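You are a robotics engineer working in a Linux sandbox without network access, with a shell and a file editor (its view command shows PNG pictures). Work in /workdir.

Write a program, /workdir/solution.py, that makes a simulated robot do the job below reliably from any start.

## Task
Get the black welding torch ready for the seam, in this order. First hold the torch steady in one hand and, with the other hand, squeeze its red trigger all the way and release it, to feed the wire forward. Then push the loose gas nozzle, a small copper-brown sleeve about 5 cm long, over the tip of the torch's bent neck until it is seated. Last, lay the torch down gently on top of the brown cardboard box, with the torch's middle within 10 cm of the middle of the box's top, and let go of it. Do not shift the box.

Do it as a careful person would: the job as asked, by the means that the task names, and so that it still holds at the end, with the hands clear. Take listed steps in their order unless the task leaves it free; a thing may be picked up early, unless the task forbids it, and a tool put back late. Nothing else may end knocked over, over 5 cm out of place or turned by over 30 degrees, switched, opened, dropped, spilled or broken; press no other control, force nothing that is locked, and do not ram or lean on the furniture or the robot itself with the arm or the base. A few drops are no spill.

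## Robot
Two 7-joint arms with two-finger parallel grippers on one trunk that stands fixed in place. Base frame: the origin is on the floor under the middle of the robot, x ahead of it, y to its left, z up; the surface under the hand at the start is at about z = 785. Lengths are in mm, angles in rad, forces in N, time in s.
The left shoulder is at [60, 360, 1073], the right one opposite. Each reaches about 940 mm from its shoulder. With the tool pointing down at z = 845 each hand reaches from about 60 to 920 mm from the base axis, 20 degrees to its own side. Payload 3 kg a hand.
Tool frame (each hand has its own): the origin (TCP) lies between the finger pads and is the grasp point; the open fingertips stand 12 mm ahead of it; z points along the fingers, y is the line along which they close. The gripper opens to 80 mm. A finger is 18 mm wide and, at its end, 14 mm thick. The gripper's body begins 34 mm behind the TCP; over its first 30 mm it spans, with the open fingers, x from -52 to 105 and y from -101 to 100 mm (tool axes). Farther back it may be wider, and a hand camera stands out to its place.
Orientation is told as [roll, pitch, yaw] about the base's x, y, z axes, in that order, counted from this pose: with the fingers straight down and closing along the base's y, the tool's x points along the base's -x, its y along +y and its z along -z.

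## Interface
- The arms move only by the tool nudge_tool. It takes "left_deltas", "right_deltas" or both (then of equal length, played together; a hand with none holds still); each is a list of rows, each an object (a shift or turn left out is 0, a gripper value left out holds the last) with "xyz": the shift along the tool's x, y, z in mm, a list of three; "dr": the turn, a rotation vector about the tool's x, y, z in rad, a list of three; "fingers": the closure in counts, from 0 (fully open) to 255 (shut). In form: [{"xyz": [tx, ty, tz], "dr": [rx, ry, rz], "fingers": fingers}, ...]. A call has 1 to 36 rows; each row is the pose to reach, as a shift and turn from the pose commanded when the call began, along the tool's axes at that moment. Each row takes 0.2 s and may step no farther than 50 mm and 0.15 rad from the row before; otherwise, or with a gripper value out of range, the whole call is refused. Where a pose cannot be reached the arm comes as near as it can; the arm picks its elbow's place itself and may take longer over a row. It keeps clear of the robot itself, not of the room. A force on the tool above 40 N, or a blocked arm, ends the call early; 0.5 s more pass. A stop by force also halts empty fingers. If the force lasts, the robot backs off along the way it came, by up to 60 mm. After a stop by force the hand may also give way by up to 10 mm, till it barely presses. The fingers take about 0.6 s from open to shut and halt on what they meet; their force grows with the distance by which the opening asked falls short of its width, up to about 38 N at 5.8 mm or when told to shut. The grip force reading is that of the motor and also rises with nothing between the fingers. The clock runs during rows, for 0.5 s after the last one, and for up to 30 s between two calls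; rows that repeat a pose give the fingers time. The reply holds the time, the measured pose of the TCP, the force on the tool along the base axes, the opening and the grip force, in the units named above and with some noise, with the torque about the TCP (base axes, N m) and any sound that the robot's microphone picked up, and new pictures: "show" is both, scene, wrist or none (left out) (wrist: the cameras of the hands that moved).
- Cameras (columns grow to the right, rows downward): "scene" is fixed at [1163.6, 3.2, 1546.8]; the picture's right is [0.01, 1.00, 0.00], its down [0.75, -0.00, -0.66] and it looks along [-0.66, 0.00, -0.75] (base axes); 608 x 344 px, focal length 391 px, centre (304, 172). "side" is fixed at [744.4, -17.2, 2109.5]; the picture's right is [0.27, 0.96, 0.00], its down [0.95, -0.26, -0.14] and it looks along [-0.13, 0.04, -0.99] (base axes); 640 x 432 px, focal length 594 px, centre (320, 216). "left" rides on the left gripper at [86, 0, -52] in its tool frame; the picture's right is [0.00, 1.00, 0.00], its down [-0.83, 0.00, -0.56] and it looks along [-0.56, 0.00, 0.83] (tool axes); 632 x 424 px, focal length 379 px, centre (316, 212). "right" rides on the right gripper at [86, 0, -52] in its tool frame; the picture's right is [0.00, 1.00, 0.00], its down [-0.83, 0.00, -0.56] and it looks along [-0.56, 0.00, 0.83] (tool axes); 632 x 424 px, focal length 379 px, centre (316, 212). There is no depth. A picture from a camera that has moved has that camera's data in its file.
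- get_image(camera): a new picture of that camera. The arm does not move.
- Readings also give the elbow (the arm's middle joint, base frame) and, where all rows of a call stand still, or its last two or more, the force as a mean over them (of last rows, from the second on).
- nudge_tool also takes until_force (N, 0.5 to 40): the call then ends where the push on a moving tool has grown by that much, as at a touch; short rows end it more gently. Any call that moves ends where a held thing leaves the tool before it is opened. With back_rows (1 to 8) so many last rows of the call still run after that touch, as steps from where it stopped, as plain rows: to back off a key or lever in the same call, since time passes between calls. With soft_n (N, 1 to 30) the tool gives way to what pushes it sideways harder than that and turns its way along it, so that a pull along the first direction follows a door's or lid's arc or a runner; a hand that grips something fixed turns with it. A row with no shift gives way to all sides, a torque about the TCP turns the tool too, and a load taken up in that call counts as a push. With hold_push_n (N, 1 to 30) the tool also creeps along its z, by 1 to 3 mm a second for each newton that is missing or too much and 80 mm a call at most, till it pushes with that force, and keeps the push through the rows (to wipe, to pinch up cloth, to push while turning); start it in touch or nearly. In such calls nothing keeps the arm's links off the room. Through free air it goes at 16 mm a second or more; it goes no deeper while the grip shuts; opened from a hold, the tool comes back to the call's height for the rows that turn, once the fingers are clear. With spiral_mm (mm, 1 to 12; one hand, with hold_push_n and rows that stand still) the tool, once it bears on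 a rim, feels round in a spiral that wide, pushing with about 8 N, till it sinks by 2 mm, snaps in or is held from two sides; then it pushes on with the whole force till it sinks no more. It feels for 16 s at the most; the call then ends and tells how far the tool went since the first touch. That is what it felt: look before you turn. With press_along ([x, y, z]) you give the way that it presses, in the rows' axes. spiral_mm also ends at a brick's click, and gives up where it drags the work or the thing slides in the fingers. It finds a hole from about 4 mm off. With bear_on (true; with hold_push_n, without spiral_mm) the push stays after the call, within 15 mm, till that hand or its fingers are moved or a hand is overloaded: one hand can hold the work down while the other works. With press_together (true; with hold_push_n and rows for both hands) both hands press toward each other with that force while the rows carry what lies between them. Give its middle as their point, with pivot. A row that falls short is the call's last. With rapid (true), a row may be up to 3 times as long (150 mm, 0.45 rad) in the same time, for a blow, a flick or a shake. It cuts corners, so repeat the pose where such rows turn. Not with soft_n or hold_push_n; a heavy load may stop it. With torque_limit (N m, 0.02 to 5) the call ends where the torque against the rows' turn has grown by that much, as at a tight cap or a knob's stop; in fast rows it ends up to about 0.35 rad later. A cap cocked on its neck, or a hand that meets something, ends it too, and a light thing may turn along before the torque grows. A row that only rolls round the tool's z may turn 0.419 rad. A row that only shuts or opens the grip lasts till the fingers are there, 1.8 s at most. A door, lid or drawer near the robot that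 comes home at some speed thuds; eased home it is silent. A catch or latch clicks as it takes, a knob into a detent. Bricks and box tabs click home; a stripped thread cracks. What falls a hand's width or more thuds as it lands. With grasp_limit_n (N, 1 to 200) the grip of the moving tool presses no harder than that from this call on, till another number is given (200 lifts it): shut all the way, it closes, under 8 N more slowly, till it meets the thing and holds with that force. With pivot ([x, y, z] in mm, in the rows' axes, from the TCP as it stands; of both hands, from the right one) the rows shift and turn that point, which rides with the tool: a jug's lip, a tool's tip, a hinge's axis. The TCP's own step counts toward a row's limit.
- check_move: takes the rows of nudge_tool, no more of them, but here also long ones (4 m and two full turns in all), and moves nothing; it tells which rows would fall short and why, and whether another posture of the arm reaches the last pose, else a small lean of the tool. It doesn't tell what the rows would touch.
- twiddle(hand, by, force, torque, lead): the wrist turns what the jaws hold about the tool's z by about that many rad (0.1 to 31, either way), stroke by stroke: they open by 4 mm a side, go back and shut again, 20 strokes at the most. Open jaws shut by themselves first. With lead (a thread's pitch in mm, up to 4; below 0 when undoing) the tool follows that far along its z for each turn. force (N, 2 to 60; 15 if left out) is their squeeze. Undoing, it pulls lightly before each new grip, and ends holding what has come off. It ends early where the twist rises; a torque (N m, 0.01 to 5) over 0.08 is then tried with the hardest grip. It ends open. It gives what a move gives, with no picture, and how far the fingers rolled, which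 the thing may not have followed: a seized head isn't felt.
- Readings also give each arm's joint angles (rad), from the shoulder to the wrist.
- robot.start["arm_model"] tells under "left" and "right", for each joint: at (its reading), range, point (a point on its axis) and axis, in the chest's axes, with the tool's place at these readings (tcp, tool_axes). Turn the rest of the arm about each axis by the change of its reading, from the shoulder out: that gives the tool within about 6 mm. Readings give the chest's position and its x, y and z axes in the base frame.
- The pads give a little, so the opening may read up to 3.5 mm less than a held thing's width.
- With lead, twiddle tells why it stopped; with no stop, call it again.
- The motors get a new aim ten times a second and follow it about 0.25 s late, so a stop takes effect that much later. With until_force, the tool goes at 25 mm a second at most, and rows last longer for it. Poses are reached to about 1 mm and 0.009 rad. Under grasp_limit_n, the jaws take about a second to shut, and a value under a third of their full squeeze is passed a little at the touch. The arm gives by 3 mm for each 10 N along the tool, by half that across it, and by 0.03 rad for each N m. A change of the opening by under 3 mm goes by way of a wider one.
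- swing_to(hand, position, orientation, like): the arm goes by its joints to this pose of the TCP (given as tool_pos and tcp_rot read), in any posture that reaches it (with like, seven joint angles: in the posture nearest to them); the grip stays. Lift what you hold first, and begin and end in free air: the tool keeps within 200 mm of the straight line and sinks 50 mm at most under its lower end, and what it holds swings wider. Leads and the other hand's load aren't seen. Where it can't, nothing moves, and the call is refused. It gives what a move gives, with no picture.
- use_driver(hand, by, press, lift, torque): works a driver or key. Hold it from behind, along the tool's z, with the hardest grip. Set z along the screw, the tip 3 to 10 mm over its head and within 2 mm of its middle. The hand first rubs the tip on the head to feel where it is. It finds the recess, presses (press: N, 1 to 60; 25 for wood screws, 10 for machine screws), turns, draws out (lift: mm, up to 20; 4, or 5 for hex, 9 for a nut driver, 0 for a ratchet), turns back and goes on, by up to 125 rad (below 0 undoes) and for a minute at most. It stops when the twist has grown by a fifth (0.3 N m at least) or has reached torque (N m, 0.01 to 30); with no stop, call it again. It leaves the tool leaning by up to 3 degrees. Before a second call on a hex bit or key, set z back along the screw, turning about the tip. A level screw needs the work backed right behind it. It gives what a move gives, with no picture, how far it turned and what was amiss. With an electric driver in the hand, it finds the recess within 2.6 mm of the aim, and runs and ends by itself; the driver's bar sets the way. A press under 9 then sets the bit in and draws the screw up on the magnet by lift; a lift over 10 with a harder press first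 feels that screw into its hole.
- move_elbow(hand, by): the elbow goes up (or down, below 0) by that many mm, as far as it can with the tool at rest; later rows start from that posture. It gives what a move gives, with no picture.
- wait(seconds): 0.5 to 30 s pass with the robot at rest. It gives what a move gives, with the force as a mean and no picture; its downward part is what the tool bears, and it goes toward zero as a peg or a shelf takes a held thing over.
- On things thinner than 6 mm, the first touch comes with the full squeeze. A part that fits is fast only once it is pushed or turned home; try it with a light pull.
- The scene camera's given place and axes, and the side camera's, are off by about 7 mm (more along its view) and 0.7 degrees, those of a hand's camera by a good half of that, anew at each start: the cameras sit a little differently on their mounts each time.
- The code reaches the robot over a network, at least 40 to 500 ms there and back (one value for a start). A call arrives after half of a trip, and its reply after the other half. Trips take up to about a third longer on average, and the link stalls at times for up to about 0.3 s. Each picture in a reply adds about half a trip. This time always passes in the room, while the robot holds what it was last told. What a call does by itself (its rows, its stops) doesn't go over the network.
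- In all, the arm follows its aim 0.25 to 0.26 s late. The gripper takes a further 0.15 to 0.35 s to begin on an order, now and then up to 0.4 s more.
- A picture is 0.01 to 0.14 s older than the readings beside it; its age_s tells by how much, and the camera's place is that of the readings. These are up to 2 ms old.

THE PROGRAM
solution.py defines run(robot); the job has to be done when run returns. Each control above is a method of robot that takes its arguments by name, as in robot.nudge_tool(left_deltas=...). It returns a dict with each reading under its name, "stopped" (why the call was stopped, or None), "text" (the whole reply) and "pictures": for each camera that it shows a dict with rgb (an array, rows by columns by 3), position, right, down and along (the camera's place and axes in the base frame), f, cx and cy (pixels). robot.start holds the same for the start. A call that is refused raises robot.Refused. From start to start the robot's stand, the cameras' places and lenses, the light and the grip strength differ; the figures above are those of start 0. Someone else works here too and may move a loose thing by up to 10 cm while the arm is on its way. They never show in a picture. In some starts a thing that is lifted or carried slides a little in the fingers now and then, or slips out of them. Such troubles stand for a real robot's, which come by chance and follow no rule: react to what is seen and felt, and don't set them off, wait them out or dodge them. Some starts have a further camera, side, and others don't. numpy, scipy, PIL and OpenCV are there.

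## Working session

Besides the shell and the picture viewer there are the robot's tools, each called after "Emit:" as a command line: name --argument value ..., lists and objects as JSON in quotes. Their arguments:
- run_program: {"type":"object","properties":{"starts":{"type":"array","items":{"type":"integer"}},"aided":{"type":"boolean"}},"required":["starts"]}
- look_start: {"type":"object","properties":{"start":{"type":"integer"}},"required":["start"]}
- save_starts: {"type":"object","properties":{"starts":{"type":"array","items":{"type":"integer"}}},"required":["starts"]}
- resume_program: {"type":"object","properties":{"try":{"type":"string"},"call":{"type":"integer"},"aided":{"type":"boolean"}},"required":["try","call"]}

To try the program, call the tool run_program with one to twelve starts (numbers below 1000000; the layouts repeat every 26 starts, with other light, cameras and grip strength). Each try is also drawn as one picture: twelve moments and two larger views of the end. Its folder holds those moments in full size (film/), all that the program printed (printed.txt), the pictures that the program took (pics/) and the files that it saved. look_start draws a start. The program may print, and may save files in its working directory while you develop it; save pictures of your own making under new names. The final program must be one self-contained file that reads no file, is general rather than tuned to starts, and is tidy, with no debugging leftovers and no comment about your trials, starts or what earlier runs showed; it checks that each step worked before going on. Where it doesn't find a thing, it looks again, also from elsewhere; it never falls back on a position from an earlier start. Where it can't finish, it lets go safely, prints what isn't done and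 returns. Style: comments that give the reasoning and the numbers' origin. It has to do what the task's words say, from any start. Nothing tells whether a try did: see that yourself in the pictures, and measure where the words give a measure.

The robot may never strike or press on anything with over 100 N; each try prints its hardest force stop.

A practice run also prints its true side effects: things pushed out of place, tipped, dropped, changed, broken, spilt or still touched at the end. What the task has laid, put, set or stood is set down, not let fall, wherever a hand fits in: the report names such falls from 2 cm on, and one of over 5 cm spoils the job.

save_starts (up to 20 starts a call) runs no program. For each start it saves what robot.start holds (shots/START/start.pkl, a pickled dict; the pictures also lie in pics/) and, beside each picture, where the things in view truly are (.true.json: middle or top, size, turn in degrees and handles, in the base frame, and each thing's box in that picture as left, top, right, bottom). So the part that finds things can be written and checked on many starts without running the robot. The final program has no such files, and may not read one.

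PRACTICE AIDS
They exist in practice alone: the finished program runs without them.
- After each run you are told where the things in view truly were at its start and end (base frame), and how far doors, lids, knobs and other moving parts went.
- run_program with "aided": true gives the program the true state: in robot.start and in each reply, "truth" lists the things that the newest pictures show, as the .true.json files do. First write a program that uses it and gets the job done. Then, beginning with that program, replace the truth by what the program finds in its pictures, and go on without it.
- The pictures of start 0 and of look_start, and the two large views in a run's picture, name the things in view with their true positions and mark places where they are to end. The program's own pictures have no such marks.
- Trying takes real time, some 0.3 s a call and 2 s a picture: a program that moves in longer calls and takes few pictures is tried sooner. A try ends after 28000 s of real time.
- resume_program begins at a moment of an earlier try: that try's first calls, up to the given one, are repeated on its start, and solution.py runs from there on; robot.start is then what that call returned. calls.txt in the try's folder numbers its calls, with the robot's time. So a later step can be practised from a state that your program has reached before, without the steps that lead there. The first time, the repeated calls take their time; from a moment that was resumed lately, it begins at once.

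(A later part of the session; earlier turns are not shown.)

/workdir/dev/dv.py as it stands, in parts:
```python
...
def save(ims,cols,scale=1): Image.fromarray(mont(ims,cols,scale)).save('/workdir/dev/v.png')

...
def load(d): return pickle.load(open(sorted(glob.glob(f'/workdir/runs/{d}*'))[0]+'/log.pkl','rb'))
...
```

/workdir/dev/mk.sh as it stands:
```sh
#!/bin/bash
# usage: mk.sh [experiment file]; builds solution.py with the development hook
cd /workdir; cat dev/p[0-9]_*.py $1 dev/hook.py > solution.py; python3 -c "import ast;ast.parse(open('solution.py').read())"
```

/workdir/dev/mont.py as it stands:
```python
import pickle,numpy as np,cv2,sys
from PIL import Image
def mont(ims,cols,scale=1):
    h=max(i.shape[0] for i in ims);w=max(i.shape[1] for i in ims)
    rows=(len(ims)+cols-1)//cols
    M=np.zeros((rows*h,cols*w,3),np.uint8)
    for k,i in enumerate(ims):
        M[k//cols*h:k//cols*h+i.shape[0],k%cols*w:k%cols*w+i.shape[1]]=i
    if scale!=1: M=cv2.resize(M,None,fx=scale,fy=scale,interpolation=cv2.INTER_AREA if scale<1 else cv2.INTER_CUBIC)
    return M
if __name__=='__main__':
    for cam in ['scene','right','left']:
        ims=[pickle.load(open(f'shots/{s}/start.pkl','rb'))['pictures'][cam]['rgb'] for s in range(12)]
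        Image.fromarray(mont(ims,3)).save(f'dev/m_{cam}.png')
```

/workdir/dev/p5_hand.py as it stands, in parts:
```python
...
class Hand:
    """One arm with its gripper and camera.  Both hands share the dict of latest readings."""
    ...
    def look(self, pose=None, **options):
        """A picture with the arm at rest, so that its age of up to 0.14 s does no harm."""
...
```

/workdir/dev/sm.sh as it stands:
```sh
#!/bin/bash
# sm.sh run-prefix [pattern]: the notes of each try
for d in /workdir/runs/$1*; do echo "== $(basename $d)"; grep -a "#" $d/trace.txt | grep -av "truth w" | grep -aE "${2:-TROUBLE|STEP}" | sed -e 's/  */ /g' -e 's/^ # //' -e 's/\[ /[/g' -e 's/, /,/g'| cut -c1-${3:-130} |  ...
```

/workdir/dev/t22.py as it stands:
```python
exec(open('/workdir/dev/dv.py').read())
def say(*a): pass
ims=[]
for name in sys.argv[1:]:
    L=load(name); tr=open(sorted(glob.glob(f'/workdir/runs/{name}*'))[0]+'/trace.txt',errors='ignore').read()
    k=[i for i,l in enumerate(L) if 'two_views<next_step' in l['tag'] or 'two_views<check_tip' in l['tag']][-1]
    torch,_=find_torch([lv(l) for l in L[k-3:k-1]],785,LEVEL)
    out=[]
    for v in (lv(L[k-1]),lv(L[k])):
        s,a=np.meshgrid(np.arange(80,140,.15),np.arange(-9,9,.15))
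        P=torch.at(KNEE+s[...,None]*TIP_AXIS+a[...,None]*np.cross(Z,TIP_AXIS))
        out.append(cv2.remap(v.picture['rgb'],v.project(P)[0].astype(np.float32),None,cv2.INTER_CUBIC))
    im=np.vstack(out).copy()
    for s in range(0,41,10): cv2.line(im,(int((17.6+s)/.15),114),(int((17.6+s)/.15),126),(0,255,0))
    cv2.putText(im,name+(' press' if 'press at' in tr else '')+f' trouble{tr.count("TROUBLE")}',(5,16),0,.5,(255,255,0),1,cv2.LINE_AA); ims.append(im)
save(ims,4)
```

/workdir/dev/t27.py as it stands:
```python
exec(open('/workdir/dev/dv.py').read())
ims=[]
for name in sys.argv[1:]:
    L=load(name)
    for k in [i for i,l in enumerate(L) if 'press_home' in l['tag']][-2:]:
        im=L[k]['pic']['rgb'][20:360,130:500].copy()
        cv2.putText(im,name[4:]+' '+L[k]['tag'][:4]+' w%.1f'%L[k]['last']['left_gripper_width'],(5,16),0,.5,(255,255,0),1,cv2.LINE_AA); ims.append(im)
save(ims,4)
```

```bash
cd /workdir && dev/sm.sh 038 'TROUBLE|FAULT|wire [0-9]|wide fit|entered|push|on tip' 60; sed -i 's/save(ims,4)/save(ims,3)/' dev/t22.py; python3 dev/t22.py $(ls runs | grep ^038)
```

```text
== 038_start1
FAULT carry3;TROUBLE induced slip;wide fit [1.34 -0.06 0.6 ] [0.1 1.6 0. ];wire 0.37;entered 66.55 None;push 24 17.88 25.26 ;on tip 52.4 53.86 score 5.99 0.97;push 9 15.92 42.67 ;push 12 17.28 41.43 ;push 15 17.94 38.48 ;push 18 17.75 35.33 ;push 21 18.17 32.39 snap;on tip 46.86 47.0 score 7.35 0.92;
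== 038_start12
wide fit [-0.54 0.46 -1.56] [-0.2 -4.7 0. ];wire 0.35;FAULT wait;TROUBLE induced slip;wide fit [-2.67 0.25 0.08] [-0.1 -2.3 -0. ];wire 0.29;entered 65.31 None;push 24 13.62 24.08 ;on tip 55.79 56.79 score 5.49 0.84;push 9 20.72 43.6 ;push 12 18.34 40.01 ;push 15 18.53 37.24 ;push 18 18.25 33.62 ;push 21 18.39 31.43 snap;on tip 46.42 46.88 score 6.19 0.74;
== 038_start2
FAULT carry3;TROUBLE induced slip;wide fit [0.74 -0.4 0.37] [0.1 -0.8 0. ];wide fit [0.71 0.11 -0.69] [-0.1 -0.5 -0. ];wire 0.32;entered 65.8 None;push 24 12.98 24.71 ;on tip 56.97 58.55 score 5.7 0.95;push 9 17.95 43.55 ;push 12 17.79 40.56 ;push 15 17.74 38.29 ;push 18 17.93 35.95 ;push 21 18.89 32.33 snap;on tip 45.74 46.42 score 6.7 0.92;
== 038_start20
FAULT carry3;TROUBLE induced slip;wide fit [-3.1 -0.1 0.08] [-0. 0.6 0. ];wire 0.31;entered 65.48 None;push 24 15.3 26.43 ;on tip 55.63 57.37 score 5.07 0.9;push 9 18.51 44.26 ;push 12 18.57 41.51 ;push 15 18.3 38.75 ;push 18 18.98 35.34 ;push 21 18.08 32.48 ;push 24 19.42 30.23 snap;on tip 45.1 45.43 score 5.78 0.78;
== 038_start21
FAULT carry2;TROUBLE induced slip;wide fit [1.36 0.12 0.33] [0. 0.5 0. ];wide fit [1.03 0.24 0.11] [-0.1 -2. 0. ];wire 0.33;entered 65.85 None;push 24 23.87 27.4 snap;on tip 45.55 45.8 score 6.71 0.91;
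== 038_start3
FAULT carry2;TROUBLE induced slip;wide fit [-0.4 0.31 0.69] [-0.1 2.5 -0. ];wire 0.62;TROUBLE stopped in row 7 (left hand): the held thing left th;wide fit [-1.07 0.27 -0.15] [-0.2 -0.8 -0. ];wide fit [0.91 -0.01 0.45] [-0.1 1.2 -0. ];wire 0.24;entered 66.1 None;push 24 12.38 23.8 ;on tip 57.1 56.04 score 5.12 0.35;push 9 20.92 44.27 ;push 12 22.61 42.25 ;push 15 18.92 37.64 ;push 18 18.93 34.64 ;push 21 19.26 32.1 ;push 24 20.1 29.49 snap;on tip 45.66 46.35 score 6.08 0.79;
== 038_start4
FAULT carry3;TROUBLE induced slip;wide fit [1.38 0.17 0.2 ] [-0.1 1.5 0. ];wide fit [0.04 -0.12 0.29] [0. 1. 0.];wire 0.28;entered 65.66 None;push 24 10.29 23.16 ;on tip 56.69 58.5 score 5.19 0.91;push 9 20.51 43.84 ;push 12 22.07 42.02 ;push 15 24.11 39.32 ;push 18 18.71 33.86 ;push 21 18.68 31.63 ;push 24 20.27 28.7 snap;on tip 45.0 45.63 score 6.36 0.84;
== 038_start5
wide fit [-1.06 -0.16 -0.34] [0.1 -1.4 0. ];wide fit [-1.1 -0.2 0.24] [0.2 -1.1 0. ];wire 0.43;FAULT wait;TROUBLE induced slip;wide fit [0.76 0.01 0.12] [0. -0.2 0. ];wide fit [0.84 -0.33 0.52] [0.1 1.3 0. ];wire 0.35;entered 66.27 None;push 24 15.49 24.75 ;on tip 56.75 57.21 score 5.93 0.78;push 9 20.13 43.92 ;push 12 18.03 40.69 ;push 15 18.76 38.4 ;push 18 18.69 33.93 ;push 21 19.27 31.38 ;push 24 20.23 29.48 snap;on tip 46.34 46.41 score 6.78 0.82;
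== 038_start6
FAULT tilthigh2;wide fit [7.97 0.43 -0.36] [-0.1 10.5 -0. ];wire 0.76;entered 67.81 None;push 24 26.61 28.56 snap;on tip 44.46 44.79 score 6.09 0.94;
```

View /workdir/dev/v.png

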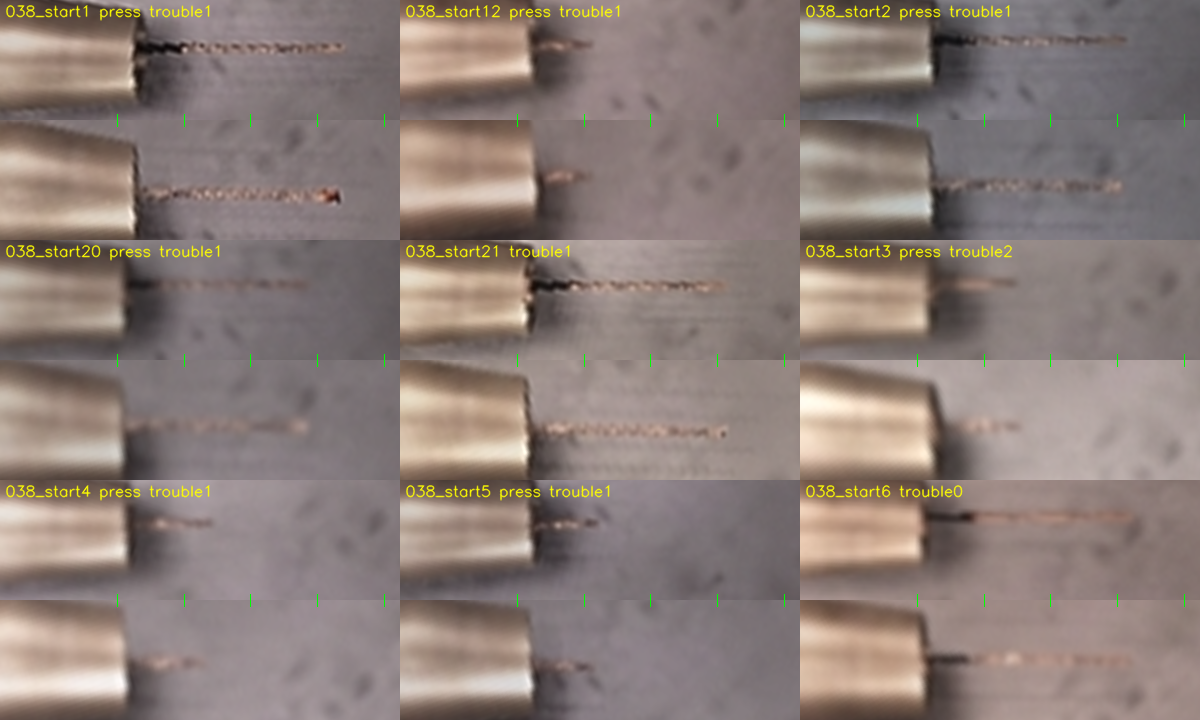

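```bash
cd /workdir && sed -i 's/\[-2:\]:/[-1:]:/; s/\[20:360,130:500\]/[0:330,100:450]/' dev/t27.py && python3 dev/t27.py 038_start1 038_start2 038_start20 038_start12 038_start3 038_start4 038_start5; for s in 12 4; do grep -a -B7 -A9 "# entered" runs/038_start$s/trace.txt | cut -c1-125 | sed -e 's/  */ /g'; done
```

```text
 # tip [ 2.84 3.41 -5.02] [-3.1 0.7 -1.2] 0.93 [503.58 185.18 824.73]
 # wire 0.29
172 412.9 l slide_on<fit_nozzle n7 [491.2 200.4 832.4] [ 0 33 133] F [0.6, -0.3, -0.6] T [0.0, 0.04, 0.02] w 17.2 21.3 
173 415.2 l slide_on<fit_nozzle n8 [508.8 177.2 830.9] [ 0 34 133] F [0.2, 1.2, 0.1] T [-0.01, 0.02, 0.02] w 17.2 21.6 
174 416.3 l slide_on<fit_nozzle n2 [510.3 179.4 831.6] [ 0 33 133] F [0.2, -0.1, 0.0] T [-0.03, -0.01, -0.01] w 17.2 21
175 417.4 l slide_on<fit_nozzle n2 [509.3 179.7 832.5] [ 0 33 133] F [-0.2, 0.0, -0.9] T [-0.01, 0.0, -0.04] w 17.2 20.
176 421.9 l slide_on<fit_nozzle n19 [537.6 149.3 831.3] [ 0 33 133] F [-4.3, 3.0, 0.3] T [0.06, -0.03, 0.02] w 17.2 21.1
 # entered 65.31 None
177 426.7 l push<push n21 [566.5 119.8 829.8] [ 0 33 133] F [-8.5, 10.6, 0.3] T [0.02, 0.1, -0.06] w 17.8 20.9
178 428.2 l force<push n4 [566.5 119.8 829.8] [ 0 33 133] F [-8.9, 11.4, -0.4] T [0.06, 0.11, 0.0] w 17.8 21.2
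 # push 24 13.62 24.08 
179 429.9 l push<push n5 [561.5 124.8 829.6] [ 0 33 133] F [-1.6, 2.5, 0.3] T [-0.04, 0.03, 0.01] w 17.8 21.3
180 431.2 l grip<slide_on n2 [561.5 123. 829.9] [ 0 34 133] F [0.1, -0.6, -0.7] T [0.02, -0.02, -0.01] w 29.7 0.
181 434.1 l press_home<fit_nozzle n11 [503.2 186.9 824.3] [ 0 34 133] F [0.2, 0.4, -1.1] T [0.0, -0.02, 0.0] w 39.5 0.1 
182 435.9 l press_home<fit_nozzle n6 [502.9 187.8 821. ] [ 0 60 132] F [0.4, 0.6, -0.2] T [-0.02, 0.01, -0.04] w 39.5 0.1
183 437.0 l press_home<fit_nozzle n2 [502.9 187.7 821. ] [ 0 60 132] F [0.5, 0.2, 0.2] T [0.01, -0.01, 0.0] w 39.5 0.0 pi
184 439.2 l press_home<fit_nozzle n7 [476.5 162.7 843. ] [ 0 60 133] F [1.2, -0.3, 0.1] T [-0.01, 0.04, -0.03] w 39.5 0.1
 # held nozzle [ 0.06 -0.11 0.19] [0.1 0. 0. ] 17.8
 # tip [-0.02 0.71 0.86] [ 1.6 0.2 -0.6] 0.91 [511.96 186.29 835.09]
 # wire 0.28
154 365.4 l slide_on<fit_nozzle n6 [499.5 201.4 842. ] [ 0 32 132] F [1.1, -0.6, -0.7] T [0.0, 0.02, 0.04] w 17.8 19.4 
155 367.6 l slide_on<fit_nozzle n8 [517.5 178.5 842. ] [ 0 32 132] F [0.2, 0.0, -0.7] T [-0.01, 0.03, -0.01] w 17.8 19.
156 368.6 l slide_on<fit_nozzle n2 [518.6 178.6 841.6] [ 0 32 132] F [-0.6, 0.9, -1.2] T [0.02, -0.01, 0.01] w 17.8 19.
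157 373.1 l slide_on<fit_nozzle n19 [545.2 149.1 841.1] [ 0 32 131] F [-3.1, 3.0, -0.2] T [-0.01, 0.0, 0.02] w 17.8 19.4
 # entered 65.66 None
158 378.8 l push<push n21 [574. 118. 840.] [ 0 32 131] F [-5.6, 9.5, -0.3] T [0.08, 0.05, -0.01] w 18.0 20.9 
159 380.2 l force<push n4 [574.1 117.9 840.1] [ 0 32 131] F [-7.4, 9.1, -0.6] T [0.06, 0.06, 0.0] w 18.0 21.0 
 # push 24 10.29 23.16 
160 381.9 l push<push n5 [570.2 121.8 840.6] [ 0 32 131] F [-1.4, 1.5, -0.2] T [0.03, -0.05, 0.1] w 18.0 20.5
161 383.3 l grip<slide_on n2 [570.6 120.4 840.8] [ 0 32 131] F [0.5, 0.0, 0.2] T [0.0, 0.01, -0.01] w 29.8 0.1 
162 386.3 l press_home<fit_nozzle n12 [510.8 189. 832.5] [ 0 32 131] F [0.7, 0.1, 0.3] T [-0.01, 0.02, 0.04] w 39.6 0.0 
163 388.1 l press_home<fit_nozzle n6 [510.4 187.9 834.5] [ 0 59 131] F [-0.9, 0.9, 0.1] T [0.02, 0.02, -0.03] w 39.6 0.1 
164 389.2 l press_home<fit_nozzle n2 [510.3 187.8 834.4] [ 0 59 131] F [0.3, 0.3, -1.2] T [-0.01, 0.0, 0.0] w 39.6 0.0 pi
165 391.1 l press_home<fit_nozzle n6 [485.1 165.3 853.3] [ 0 59 131] F [0.4, 0.4, -0.3] T [0.0, -0.02, 0.0] w 39.6 0.1 
```

View /workdir/dev/v.png

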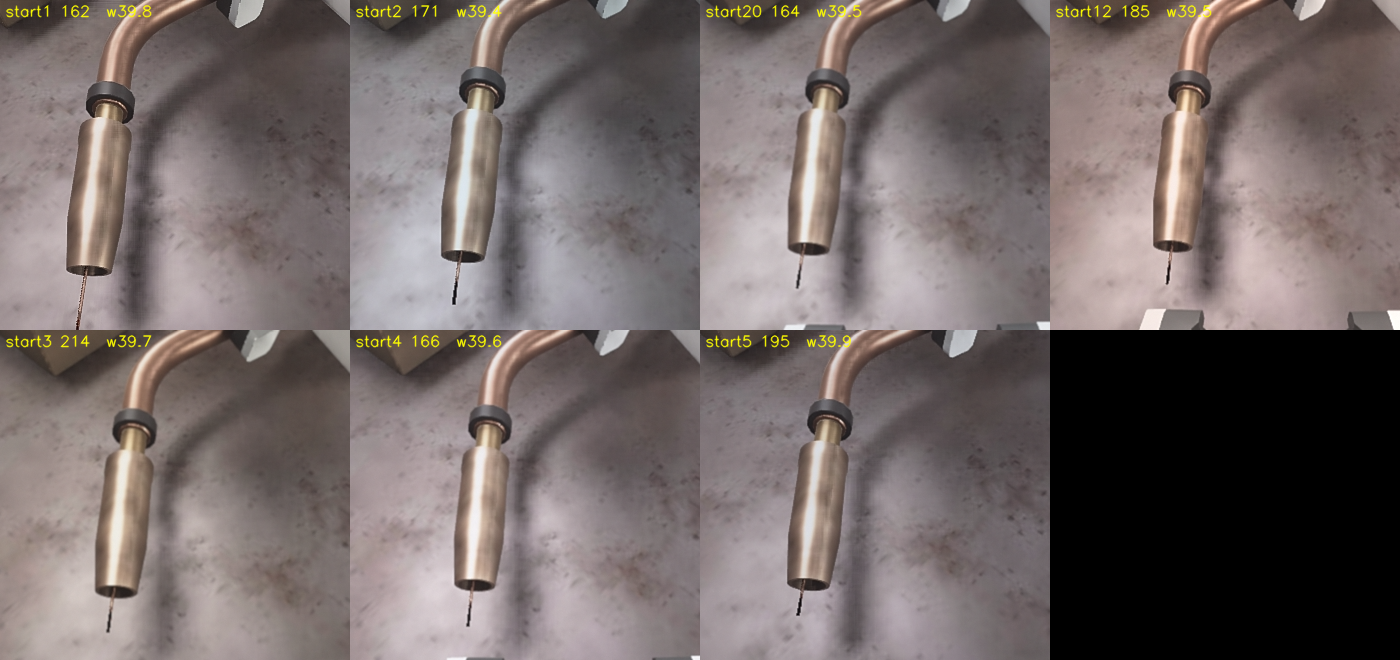

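```bash
cd /workdir && cat > dev/t29.py <<'E'
import glob,re,sys,numpy as np
np.set_printoptions(precision=1,suppress=True,linewidth=170)
for f in sorted(sum([glob.glob(f'runs/{a}*/trace.txt') for a in sys.argv[1:]],[])):
    L=open(f,errors='ignore').read().split('\n')
    for i,l in enumerate(L):
        m=re.match(r'\s*# press at \[([^\]]*)\] \[\[([^\]]*)\]',l)
        if not m: continue
        est=np.array(m.group(1).split(),float); tru=np.array(m.group(2).split(','),float)
        out=[]
        for k in L[i+1:i+40]:
            m=re.match(r'\s*\d+\s+\S+ l (\S+)\s+n\d+\s*\[([^\]]*)\] \[([^\]]*)\] F \[([^\]]*)\]',k)
            if not m: continue
            if 'release' in m.group(1): break
            p=np.array(m.group(2).split(),float); rpy=np.array(m.group(3).split(),float); F=np.array(m.group(4).split(','),float)
            a=np.radians(rpy[2]); A=np.array([[np.cos(a),np.sin(a),0],[-np.sin(a),np.cos(a),0],[0,0,1]])
            if 'force' in m.group(1) or 'press_home' in m.group(1): out.append((A@(p-tru),A@F))
        print(f[5:-10],'est-true',A@(est-tru),'| lateral of TCP',np.array([o[0][1] for o in out]),'height',np.array([o[0][2] for o in out])[[0,-1]],'Fside',np.array([o[1][1] for o in out if o[1][0]>5]))
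E
python3 dev/t29.py 037 038
```

```text
037_start11 est-true [-0.8  0.3 -0.1] | lateral of TCP [ 1.8  0.   0.  -2.5 -2.5 -2.9 -2.4] height [6.2 3.9] Fside [ 0.4 -0.3  0.1 -1.1]
037_start12 est-true [ 0.5  2.3 -0.1] | lateral of TCP [ 2.2 -0.3 -0.4 -0.4 -0.5 -0.6] height [5.1 2.7] Fside [-1.6 -2.8 -1.6 -2.8 -3.3]
037_start14 est-true [-1.6  0.2 -0.2] | lateral of TCP [-0.1 -0.4 -2.4 -1.8 -1.7 -1.1] height [-2.8 -4.5] Fside [-0.9 -0.1 -1.4 -1.1]
037_start20 est-true [0.  0.2 2.3] | lateral of TCP [ 0.1 -0.6 -0.1 -1.7 -1.4 -1.5 -2.8 -3.  -2.6] height [7.  5.4] Fside [-1.1 -2.3 -2.2 -1.  -2.4 -2.7]
037_start21 est-true [1.3 0.4 2. ] | lateral of TCP [-0.2 -1.5 -1.6 -1.7 -2.4 -2.5] height [3.7 4.6] Fside [-1.1  0.2 -1.4 -0.5 -1.9]
038_start1 est-true [-0.1  0.5 -0. ] | lateral of TCP [ 1.   0.  -2.  -1.6 -1.9 -2.5 -1.9] height [-4.5 -4.3] Fside [-2.2 -1.8 -2.  -2.7 -2.6]
038_start12 est-true [-1.6  0.5 -0.7] | lateral of TCP [ 0.7  0.8  0.1 -0.3 -0.   0.4  0.2] height [-2.8 -6.8] Fside [-3.2 -2.7 -3.  -3.3 -3.4]
038_start2 est-true [ 0.6 -0.7  0.5] | lateral of TCP [-1.5 -0.1 -2.8 -2.6 -2.6 -2.5 -2.6] height [-2.7 -5.2] Fside [-1.6 -0.7 -2.4 -2.1 -1.6]
038_start20 est-true [-0.9  0.1 -1.1] | lateral of TCP [-0.3  0.6 -1.5 -1.5 -1.4 -1.2 -2.4 -2.7] height [-3.8 -5.2] Fside [-3.  -3.1 -3.5 -2.7 -2.8 -2.7]
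038_start3 est-true [-3.7  1.5 -1.1] | lateral of TCP [ 0.5  0.1 -3.8 -4.3 -3.8 -3.3 -3.5 -3.6] height [-2.7 -3.7] Fside [-2.1 -3.3 -1.  -2.4 -3.3 -3.6]
038_start4 est-true [-0.3 -0.8 -0.4] | lateral of TCP [-0.4 -2.7 -2.9 -2.9 -2.5 -2.3 -2. ] height [-1.9 -4.7] Fside [-2.2 -2.8 -2.8 -3.5 -3.7 -5.1]
038_start5 est-true [-0.1  0.8  3.1] | lateral of TCP [ 0.9  0.9 -1.1 -1.3 -0.9 -1.2 -0.5 -0.8] height [-2.8 -4.3] Fside [-2.8 -2.  -2.7 -2.6 -3.1 -3.8]
```

```bash
cd /workdir && python3 dev/mkf.py 12:carry3 3:carry3,grip21 4:carry3,grip21 5:carry3,grip21 1:grip20 && cat >> dev/faults.py <<'E'
_force = Hand.force
def force(self):
    f = _force(self); self.look(); return f
Hand.force = force
E
dev/mk.sh dev/faults.py
```

```text
(no output)
```

Emit:
run_program --starts '[12,3,4,5,1]' --aided true

```text
start 12: the program ran to its end; ended at 895 s after 386 calls; force stops 0; side effects: none; picture: runs/039_start12/film.png
truly, at the start (base frame, mm): welding torch middle [532.0, -74.0, 804.0], turned -90.0 degrees; torch trigger middle [552.0, -84.0, 803.0], turned to -0.0 degrees (shut 0.0, open 8.0); wire carton middle [790.0, -10.0, 820.0], turned -90.0 degrees; gas nozzle middle [600.0, 220.0, 811.0], turned -90.0 degrees; angle bracket middle [787.0, -200.0, 804.0], turned -90.0 degrees; fillet base plate middle [770.0, -200.0, 787.0], turned -90.0 degrees; butt joint plate middle [764.0, 240.0, 787.0], turned -90.0 degrees; butt joint plate middle [816.0, 240.0, 787.0], turned -90.0 degrees; box section offcut middle [830.0, 442.0, 812.0], turned 0.0 degrees; near frame rail middle [945.0, -158.0, 869.0], turned -90.0 degrees; square tube middle [964.0, 411.0, 865.0], turned 0.0 degrees
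truly, at the end (base frame, mm): welding torch middle [733.0, 11.0, 865.0], turned -134.0 degrees; torch trigger middle [740.0, -10.0, 867.0], turned to -0.0 degrees (shut 0.0, open 8.0); wire carton middle [790.0, -10.0, 820.0], turned -90.0 degrees; torch cable middle [503.0, -590.0, 776.0]; gas nozzle middle [727.0, 179.0, 860.0], turned 56.0 degrees; box section offcut middle [830.0, 442.0, 812.0], turned 0.0 degrees; butt joint plate middle [764.0, 240.0, 787.0], turned -90.0 degrees; angle bracket middle [787.0, -200.0, 804.0], turned -90.0 degrees; fillet base plate middle [770.0, -200.0, 787.0], turned -90.0 degrees; butt joint plate middle [816.0, 240.0, 787.0], turned -90.0 degrees
truly, parts that move: torch trigger turns from 0 (shut) to 8 (open) degrees: -0 at the start, -0 to 8 on the way, -0 at the end; near clamp arm turns from 0 (shut) to 85 (open) degrees: 1.3 at the start, 1.3 to 1.3 on the way, 1.3 at the end; near clamp handle turns from 0 (shut) to 60 (open) degrees: -0 at the start, -0 to -0 on the way, -0 at the end
Trying again: induced slip
Trying again: stopped in row 6 (left hand): the held thing left the tool; the commanded pose is now the measured one
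Trying again: stopped in row 5 (left hand): the held thing left the tool; the commanded pose is now the measured one
Trying again: stopped in row 6 (left hand): the held thing left the tool; the commanded pose is now the measured one
Trying again: stopped in row 5 (left hand): the held thing left the tool; the commanded pose is now the measured one
The wire is fed, the nozzle is seated and the torch lies on the box.

start 3: the program ran to its end; ended at 549 s after 250 calls; force stops 0; side effects: none; picture: runs/039_start3/film.png
truly, at the start (base frame, mm): welding torch middle [532.0, -124.0, 804.0], turned -90.0 degrees; torch trigger middle [552.0, -134.0, 803.0], turned to -0.0 degrees (shut 0.0, open 8.0); wire carton middle [790.0, -60.0, 820.0], turned -90.0 degrees; gas nozzle middle [600.0, 170.0, 811.0], turned -90.0 degrees; angle bracket middle [787.0, -250.0, 804.0], turned -90.0 degrees; fillet base plate middle [770.0, -250.0, 787.0], turned -90.0 degrees; butt joint plate middle [764.0, 190.0, 787.0], turned -90.0 degrees; butt joint plate middle [816.0, 190.0, 787.0], turned -90.0 degrees; box section offcut middle [830.0, 392.0, 812.0], turned 0.0 degrees; near frame rail middle [946.0, -208.0, 869.0], turned -90.0 degrees; torch cable middle [497.0, -662.0, 778.0]; near clamp arm middle [969.0, -481.0, 900.0], turned to 1.3 degrees (shut 0.0, open 85.0); square tube middle [964.0, 362.0, 865.0], turned 0.0 degrees; square tube middle [967.0, 383.0, 865.0], turned 0.0 degrees
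truly, at the end (base frame, mm): welding torch middle [736.0, -37.0, 865.0], turned -133.0 degrees; torch trigger middle [743.0, -57.0, 867.0], turned to -0.0 degrees (shut 0.0, open 8.0); wire carton middle [790.0, -60.0, 820.0], turned -90.0 degrees; torch cable middle [505.0, -639.0, 777.0]; box section offcut middle [830.0, 392.0, 812.0], turned 0.0 degrees; gas nozzle middle [729.0, 131.0, 859.0], turned 53.0 degrees; angle bracket middle [787.0, -250.0, 804.0], turned -90.0 degrees; fillet base plate middle [770.0, -250.0, 787.0], turned -90.0 degrees; butt joint plate middle [764.0, 190.0, 787.0], turned -90.0 degrees; butt joint plate middle [816.0, 190.0, 787.0], turned -90.0 degrees
truly, parts that move: torch trigger turns from 0 (shut) to 8 (open) degrees: -0 at the start, -0 to 8 on the way, -0 at the end; near clamp arm turns from 0 (shut) to 85 (open) degrees: 1.3 at the start, 1.3 to 1.3 on the way, 1.3 at the end; near clamp handle turns from 0 (shut) to 60 (open) degrees: -0 at the start, -0 to -0 on the way, -0 at the end
Trying again: induced slip
The wire is fed, the nozzle is seated and the torch lies on the box.

start 4: the program ran to its end; ended at 541 s after 241 calls; force stops 0; side effects: none; picture: runs/039_start4/film.png
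truly, at the start (base frame, mm): welding torch middle [532.0, -74.0, 804.0], turned -90.0 degrees; torch trigger middle [552.0, -84.0, 803.0], turned to -0.0 degrees (shut 0.0, open 8.0); wire carton middle [790.0, -10.0, 820.0], turned -90.0 degrees; gas nozzle middle [600.0, 220.0, 811.0], turned -90.0 degrees; butt joint plate middle [764.0, 240.0, 787.0], turned -90.0 degrees; angle bracket middle [787.0, -200.0, 804.0], turned -90.0 degrees; fillet base plate middle [770.0, -200.0, 787.0], turned -90.0 degrees; butt joint plate middle [816.0, 240.0, 787.0], turned -90.0 degrees; box section offcut middle [830.0, 442.0, 812.0], turned 0.0 degrees; near frame rail middle [945.0, -158.0, 869.0], turned -90.0 degrees; torch cable middle [497.0, -612.0, 778.0]; near clamp arm middle [969.0, -431.0, 900.0], turned to 1.3 degrees (shut 0.0, open 85.0); square tube middle [964.0, 411.0, 865.0], turned 0.0 degrees; square tube middle [967.0, 433.0, 865.0], turned 0.0 degrees; square tube middle [970.0, 454.0, 865.0], turned 0.0 degrees
truly, at the end (base frame, mm): welding torch middle [732.0, 11.0, 865.0], turned -133.0 degrees; torch trigger middle [739.0, -9.0, 867.0], turned to -0.0 degrees (shut 0.0, open 8.0); wire carton middle [790.0, -10.0, 820.0], turned -90.0 degrees; torch cable middle [505.0, -590.0, 777.0]; gas nozzle middle [724.0, 179.0, 860.0], turned 45.0 degrees; box section offcut middle [830.0, 442.0, 812.0], turned 0.0 degrees; butt joint plate middle [764.0, 240.0, 787.0], turned -90.0 degrees; angle bracket middle [787.0, -200.0, 804.0], turned -90.0 degrees; fillet base plate middle [770.0, -200.0, 787.0], turned -90.0 degrees; butt joint plate middle [816.0, 240.0, 787.0], turned -90.0 degrees
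truly, parts that move: torch trigger turns from 0 (shut) to 8 (open) degrees: -0 at the start, -0 to 8 on the way, -0 at the end; near clamp arm turns from 0 (shut) to 85 (open) degrees: 1.3 at the start, 1.3 to 1.3 on the way, 1.3 at the end
Trying again: induced slip
The wire is fed, the nozzle is seated and the torch lies on the box.

start 5: the program ran to its end; ended at 684 s after 289 calls; force stops 0; side effects: none; picture: runs/039_start5/film.png
truly, at the start (base frame, mm): welding torch middle [582.0, -124.0, 804.0], turned -90.0 degrees; torch trigger middle [602.0, -134.0, 803.0], turned to -0.0 degrees (shut 0.0, open 8.0); wire carton middle [840.0, -60.0, 820.0], turned -90.0 degrees; gas nozzle middle [650.0, 170.0, 811.0], turned -90.0 degrees; fillet base plate middle [820.0, -250.0, 787.0], turned -90.0 degrees; angle bracket middle [837.0, -250.0, 804.0], turned -90.0 degrees; torch cable middle [547.0, -662.0, 778.0]
truly, at the end (base frame, mm): welding torch middle [788.0, -35.0, 865.0], turned -135.0 degrees; torch trigger middle [794.0, -56.0, 867.0], turned to -0.0 degrees (shut 0.0, open 8.0); wire carton middle [840.0, -60.0, 820.0], turned -90.0 degrees; torch cable middle [554.0, -640.0, 776.0]; gas nozzle middle [785.0, 133.0, 859.0], turned 44.0 degrees; fillet base plate middle [820.0, -250.0, 787.0], turned -90.0 degrees; angle bracket middle [837.0, -250.0, 804.0], turned -90.0 degrees; box section offcut middle [880.0, 392.0, 812.0], turned 0.0 degrees; butt joint plate middle [814.0, 190.0, 787.0], turned -90.0 degrees
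truly, parts that move: torch trigger turns from 0 (shut) to 8 (open) degrees: -0 at the start, -0 to 8 on the way, -0 at the end; near clamp handle turns from 0 (shut) to 60 (open) degrees: -0 at the start, -0 to -0 on the way, -0 at the end
Trying again: induced slip
Trying again: the left hand does not reach [547. 133. 838.]
The wire is fed, the nozzle is seated and the torch lies on the box.

start 1: the program ran to its end; ended at 639 s after 280 calls; force stops 0; side effects: none; picture: runs/039_start1/film.png
truly, at the start (base frame, mm): welding torch middle [581.0, -124.0, 804.0], turned -90.0 degrees; torch trigger middle [602.0, -134.0, 803.0], turned to -0.0 degrees (shut 0.0, open 8.0); wire carton middle [840.0, -60.0, 820.0], turned -90.0 degrees; gas nozzle middle [650.0, 170.0, 811.0], turned -90.0 degrees; angle bracket middle [837.0, -250.0, 804.0], turned -90.0 degrees; fillet base plate middle [820.0, -250.0, 787.0], turned -90.0 degrees; butt joint plate middle [814.0, 190.0, 787.0], turned -90.0 degrees; butt joint plate middle [866.0, 190.0, 787.0], turned -90.0 degrees; near frame rail middle [995.0, -208.0, 869.0], turned -90.0 degrees
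truly, at the end (base frame, mm): welding torch middle [787.0, -39.0, 865.0], turned -134.0 degrees; torch trigger middle [794.0, -59.0, 867.0], turned to -0.0 degrees (shut 0.0, open 8.0); wire carton middle [840.0, -60.0, 820.0], turned -90.0 degrees; torch cable middle [555.0, -640.0, 777.0]; gas nozzle middle [780.0, 130.0, 859.0], turned 44.0 degrees; box section offcut middle [880.0, 392.0, 812.0], turned 0.0 degrees; fillet base plate middle [820.0, -250.0, 787.0], turned -90.0 degrees; angle bracket middle [837.0, -250.0, 804.0], turned -90.0 degrees; butt joint plate middle [814.0, 190.0, 787.0], turned -90.0 degrees
truly, parts that move: torch trigger turns from 0 (shut) to 8 (open) degrees: -0 at the start, -0 to 8 on the way, -0 at the end; near clamp arm turns from 0 (shut) to 85 (open) degrees: 1.3 at the start, 1.3 to 1.3 on the way, 1.3 at the end; near clamp handle turns from 0 (shut) to 60 (open) degrees: -0 at the start, -0 to -0 on the way, -0 at the end
Trying again: the nozzle did not snap home
The wire is fed, the nozzle is seated and the torch lies on the box.
```

```bash
cd /workdir && python3 dev/t29.py 039; dev/sm.sh 039_start[15] 'TROUBLE|FAULT|wire [0-9]|wide fit|entered|push|on tip' 70; cat > dev/t30.py <<'E'
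exec(open('/workdir/dev/dv.py').read())
ims=[]
for name in sys.argv[1:]:
    L=load(name)
    k0=[i for i,l in enumerate(L) if 'press_home' in l['tag']][1]
    ks=[]
    for i in range(k0+1,len(L)):
        if 'force' not in L[i]['tag']: break
        ks.append(i)
    ks=[ks[int(j)] for j in np.linspace(0,len(ks)-1,6).round()]
    for k in ks:
        im=L[k]['pic']['rgb'][150:400,196:436].copy()
        cv2.putText(im,name[4:]+' '+L[k]['tag'][:4]+' w%.1f'%L[k]['last']['left_gripper_width'],(5,16),0,.5,(255,255,0),1,cv2.LINE_AA); ims.append(im)
save(ims,6)
E
python3 dev/t30.py 039_start12 039_start3 039_start4 039_start1
```

```text
039_start1 est-true [0.9 2.6 0.1] | lateral of TCP [ 3.3  1.1  1.1  1.   0.9  0.9  0.9  0.8  0.8  0.7  0.7  0.4  0.4 -0.4 -0.4 -0.5 -0.5 -0.7 -0.7 -0.6] height [-2.9 -6.6] Fside [-1.5 -1.6 -2.5 -2.9 -2.5 -2.9 -2.6 -3.5 -2.3 -1.7 -3.2 -4.2 -3.8 -3.8 -4.7 -4.1 -4.6 -4.2 -4.8]
039_start1 est-true [0.5 1.2 1.7] | lateral of TCP [ 0.2  0.2  0.2 -0.3 -0.3 -1.3 -1.3] height [ 1.  -2.8] Fside [-0.  -0.5 -0.3 -0.1 -0.1 -0.6]
039_start12 est-true [-0.9  0.2  1.6] | lateral of TCP [ 1.2 -1.3 -1.3 -1.3 -1.3 -1.8 -1.8 -1.8 -1.8 -2.1 -2.1 -2.  -2.1] height [-0.6 -2.8] Fside [-1.2 -1.3 -2.5 -1.4 -1.1 -0.8 -1.4 -2.  -1.4 -1.2 -3.4 -3.3]
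039_start3 est-true [-3.5  0.1  0. ] | lateral of TCP [-2.   1.   0.9 -1.4 -1.4 -1.4 -1.4 -2.9 -2.9 -1.3 -1.3 -1.9 -1.9 -2.4 -2.4] height [-1.7 -3.8] Fside [-1.7 -3.2 -2.9 -3.3 -2.7 -2.1 -3.  -3.6 -1.9 -1.8 -2.5 -2.7]
039_start4 est-true [-2.6 -0.4 -0.6] | lateral of TCP [-1.   0.6 -2.6 -2.6 -2.6 -2.5 -2.7 -2.7 -2.1 -2.1 -1.7 -1.7 -2.  -2.  -2.9 -2.9] height [-5.3 -6. ] Fside [-1.7 -2.5 -2.8 -3.3 -2.2 -3.1 -2.7 -3.5 -3.1 -3.2 -2.6 -3.3 -3.3 -4. ]
039_start5 est-true [-0.1  0.9  0.5] | lateral of TCP [-0.6 -2.3 -2.3 -2.6 -2.6 -2.1 -2.1 -2.  -2.  -2.3 -2.3] height [ 0.2 -3.8] Fside [-1.8 -1.8 -2.9 -3.  -2.4 -3.3 -1.8 -3.  -3.3 -1.7]
== 039_start1
wide fit [-0.61 0.54 -0.71] [-0.2 -2.7 0. ];wire 0.42;entered 66.16 None;push 24 17.87 25.87 ;on tip 51.9 53.02 score 5.99 0.66;push 9 15.33 41.18 ;push 12 17.04 40.05 ;push 15 17.93 37.22 ;push 18 17.62 34.03 ;push 21 17.92 32.21 ;push 24 20.36 30.32 ;push 27 23.46 27.88 ;push 30 25.6 25.9 ;push 33 27.52 23.65 ;push 36 28.51 21.17 ;push 39 29.3 18.09 ;push 42 29.63 15.69 ;TROUBLE the nozzle did not snap home;on tip 47.31 47.05 score 7.1 0.91;on tip 47.46 48.46 score 6.28 0.91;push 9 11.29 40.73 ;push 12 13.6 38.65 ;push 15 16.02 36.36 snap;on tip 46.39 46.66 score 7.07 0.83;
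== 039_start12
FAULT carry3;TROUBLE induced slip;TROUBLE stopped in row 6 (left hand): the held thing left the tool; th;TROUBLE stopped in row 5 (left hand): the held thing left the tool; th;TROUBLE stopped in row 6 (left hand): the held thing left the tool; th;TROUBLE stopped in row 5 (left hand): the held thing left the tool; th;wide fit [-2.54 0.26 0.68] [-0.2 -2.3 0. ];wide fit [0.44 0.15 0.03] [0. 0.6 0. ];wire 0.36;entered 66.15 None;push 24 16.98 23.74 ;on tip 54.38 54.41 score 5.93 0.84;push 9 15.48 43.69 ;push 12 17.88 41.64 ;push 15 17.75 38.27 ;push 18 17.76 36.07 ;push 21 17.95 33.4 ;push 24 17.74 28.8 snap;on tip 45.53 45.92 score 6.56 0.86;
== 039_start5
FAULT carry3;TROUBLE induced slip;wide fit [0.58 -0.11 0.56] [0. 2.1 0. ];wide fit [1.06 -0.22 0.08] [0. -0.6 -0. ];wide fit [0.49 0.03 -1.21] [0. 5.3 0. ];wire 0.3;entered 65.56 None;push 24 -0.2 54.91 ;TROUBLE the left hand does not reach [547. 133. 838.];on tip 62.33 62.68 score 6.95 0.83;on tip 61.05 62.29 score 5.91 0.57;push 9 21.72 45.73 ;push 12 23.85 43.53 ;push 15 17.91 37.6 ;push 18 18.3 34.63 ;push 21 18.93 32.16 snap;on tip 45.08 45.9 score 6.8 0.88;
```

View /workdir/dev/v.png

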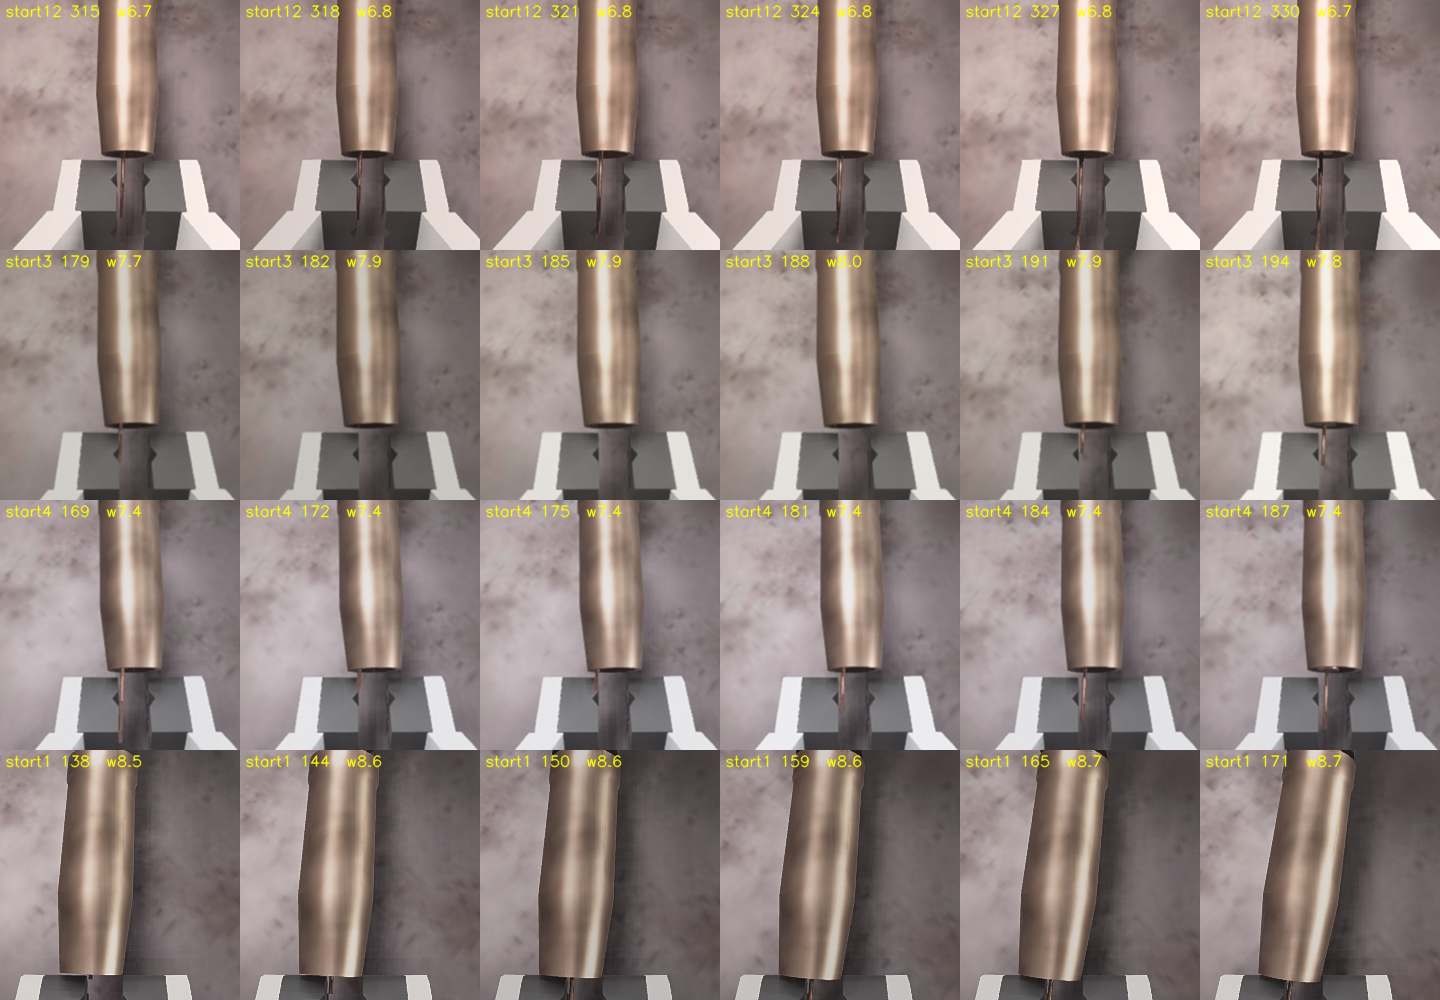

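```bash
cd /workdir && sed -n '/^def project_outline/,/^def calibrate/p' dev/p3_vision.py | head -120; cat > dev/t31.py <<'E'
exec(open('/workdir/dev/dv.py').read())
def say(*a): pass
import os
cases=[]
for d in sorted(glob.glob('/workdir/runs/0[23]*')):
    name=os.path.basename(d)
    if name<'027' or not os.path.exists(d+'/log.pkl'): continue
    L=load(name)
    ks=[i for i,l in enumerate(L) if l['tag'].split()[1].startswith('press_home') and i+1<len(L) and L[i+1]['tag'].split()[1].startswith('press_home')]
    for k in ks:
        t=[t for t in L[k]['last'].get('truth',[]) if t['name']=='gas nozzle']
        if t: cases.append((name,L[k:k+2],t[0]))
pickle.dump(cases,open('/workdir/dev/press.pkl','wb')); print(len(cases),[c[0] for c in cases]); print(cases[0][2])
E
python3 dev/t31.py
```

```text
def project_outline(shape, view, p, R):
    """The outline in a view for many poses: pixels, unit normals, and whether they show."""
    points, runs, shows = shape.outline(np.einsum("ni,nij->nj", view.camera.p - p, R))
    to_base = R.transpose(0, 2, 1)
    pixels, depth = view.project(p[:, None] + points @ to_base)
    run = view.project(p[:, None] + (points + 0.5 * runs) @ to_base)[0] - pixels
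    return points, pixels, unit(run[..., ::-1] * [1, -1]), shows & view.shows(pixels, depth)


def likeness(shape, views, p, R, slack):
    """How well each pose fits the views, from 0 to about 1, forgiving slack mm of error.

    Half of it comes from edges that run along the outline, half from each slice having
    its part's colour.  What a view doesn't show counts as middling.
    """
    total, count = 0.0, len(shape.radius)
    looks = np.minimum(shape.look, RED)
    weight = np.where(shape.look == RED, 2.0, 1.0) * (shape.look != PLAIN)
    for view in views:
        _, pixels, normal, shows = project_outline(shape, view, p, R)
        centres, depth = view.project(p[:, None] + shape.centre @ R.transpose(0, 2, 1))
        distance = np.median(depth.clip(40))
        blur = 2.0 ** np.clip(np.round(np.log2(slack * view.f / distance)), 0, 5)
        cues = view.cues(blur)
        cue = view.pick(cues, pixels)
        nu, nv = normal[..., 0], normal[..., 1]
        edge = np.clip(cue[..., 0] * (nu * nu - nv * nv) + cue[..., 1] * 2 * nu * nv, -0.3, 1)
        edge = np.where(shows, edge, 0.3)
        colour = np.take_along_axis(view.pick(cues, centres), 2 + looks[None, :, None], 2)[..., 0]
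        colour = np.where(view.shows(centres, depth), colour, 0.4)
        total += 0.5 * edge[:, :2 * count].mean(1) + 0.5 * colour @ weight / max(weight.sum(), 1)
    return total / len(views)


def vary(pose, pivot, steps):
    """Poses for rows of steps: shifts and turns about a pivot, all in the thing's frame."""
    R = pose.R @ turn(steps[:, 3:])
    return pose.at(pivot + steps[:, :3]) - R @ pivot, R


def search(shape, views, guess, pivot, spread, slacks, tries=1500):
    """The best-fitting pose within about the spread (3 shifts, 3 turns) of a guess."""
    random = np.random.default_rng(0)
    spread = np.asarray(spread, float)
    reach = np.sqrt(np.mean(np.cross(np.eye(3)[:, None], shape.centre - pivot) ** 2, 1).sum(1))
    steps = random.normal(size=(tries, 6)) * spread
    steps[0] = 0
    for slack in slacks:
        stride = np.minimum(spread, slack * np.append(np.ones(3), 1 / (reach + 1)))
        for scale in (1.5, 0.7):
            score = likeness(shape, views, *vary(guess, pivot, steps), slack)
            score -= 0.004 * np.sum((steps / spread) ** 2, 1)
            best = steps[np.argsort(-score)[:8]]
            steps = np.repeat(best, 30, 0)
            steps += random.normal(size=steps.shape) * stride * scale * (np.arange(240) % 30 > 0)[:, None]
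    p, R = vary(guess, pivot, best[:1])
    return Pose(p[0], R[0])


def find_edges(view, pixels, normal, reach):
    """How far along each normal the nearest clear edge lies (pixels), and its strength."""
    offsets = np.arange(-reach - 1, reach + 1.01, 0.5)
    profile = 0
    for aside in (-1.5, 0, 1.5):
        line = (pixels + aside * normal[:, ::-1] * [1, -1])[:, None] + offsets[:, None] * normal[:, None]
        profile = profile + cv2.remap(view.contrast(), line.astype(np.float32), None, cv2.INTER_LINEAR,
                                      borderMode=cv2.BORDER_REPLICATE) / 3
    step = np.linalg.norm(profile[:, 2:] - profile[:, :-2], axis=2)
    before, here, after = step[:, :-2], step[:, 1:-1], step[:, 2:]
    offsets = offsets[2:-2]
    merit = np.sqrt(here) * ((here >= before) & (here > after)) * np.exp(-(offsets / reach) ** 2)
    at = np.arange(len(pixels)), merit.argmax(1)
    fine = 0.25 * (after[at] - before[at]) / np.maximum(2 * here[at] - before[at] - after[at], 1e-6)
    return offsets[at[1]] + fine, np.where(merit[at] > 0, here[at], 0)


def refine(shape, views, pose, pivot, spread, guess=None):
    """Moves the outline onto the edges, to a fraction of a pixel.

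    The spread ties what the views leave open to the guess.  Returns the pose and the
    share of the visible outline that lies within a pixel, or from close by 0.5 mm, of an edge.
    """
    guess = guess or pose
    spread = np.asarray(spread, float)
    nudges = np.diag([0.1, 0.1, 0.1, 0.001, 0.001, 0.001])
    for reach in (6, 5, 4, 3, 3, 2.5, 2.5):
        p, R = vary(pose, pivot, nudges)
        slopes, misses, weights = [], [], []
        for view in views:
            points, pixels, normal, shows = (a[0] for a in project_outline(shape, view, pose.p[None], pose.R[None]))
            if shows.any():
                points, pixels, normal = points[shows], pixels[shows], normal[shows]
                miss, strength = find_edges(view, pixels, normal, reach)
                moved = view.project(p[:, None] + points @ R.transpose(0, 2, 1))[0] - pixels
                slopes.append(np.sum(moved * normal, -1).T / nudges.diagonal())
                misses.append(miss)
                weights.append(ramp(strength, 0.012, 0.06) * shape.trust[shows])
        if not misses:
            return pose, 0.0
        slopes, misses, weights = map(np.concatenate, (slopes, misses, weights))
        off = np.append(guess.local(pose.at(pivot)) - pivot, turn_of(guess.R.T @ pose.R))
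        step = np.zeros(6)
        for _ in range(4):
            # Neighbouring edge points err alike, so together they count as a quarter.
            w = 0.25 * weights / (1 + ((misses - slopes @ step) / (0.35 * reach)) ** 2) ** 2
            step = np.linalg.solve(slopes.T * w @ slopes + np.diag(spread ** -2),
                                   slopes.T @ (w * misses) - off / spread ** 2)
        p, R = vary(pose, pivot, step[None])
        pose = Pose(p[0], R[0])
    near = max(1, 0.5 * views[0].f / np.linalg.norm(views[0].camera.p - pose.at(pivot)))
    return pose, float(np.mean((abs(misses - slopes @ step) < near) & (weights > 0.03)))


36 ['027_start10', '027_start12', '027_start9', '028_start13', '028_start14', '028_start15', '028_start17', '028_start17', '029_start17', '029_start18', '029_start19', '029_start20', '029_start22', '035_start4', '035_start6', '035_start7', '035_start8', '037_start11', '037_start12', '037_start14', '037_start18', '037_start20', '037_start21', '038_start1', '038_start12', '038_start2', '038_start20', '038_start3', '038_start4', '038_start5', '039_start1', '039_start1', '039_start12', '039_start3', '039_start4', '039_start5']
{'name': 'gas nozzle', 'centre': [536.0, 41.0, 826.0], 'size': [19.0, 19.0, 53.0], 'yaw': 43.0, 'tilt': 91, 'foot_top_z': [816.0, 837.0]}
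```

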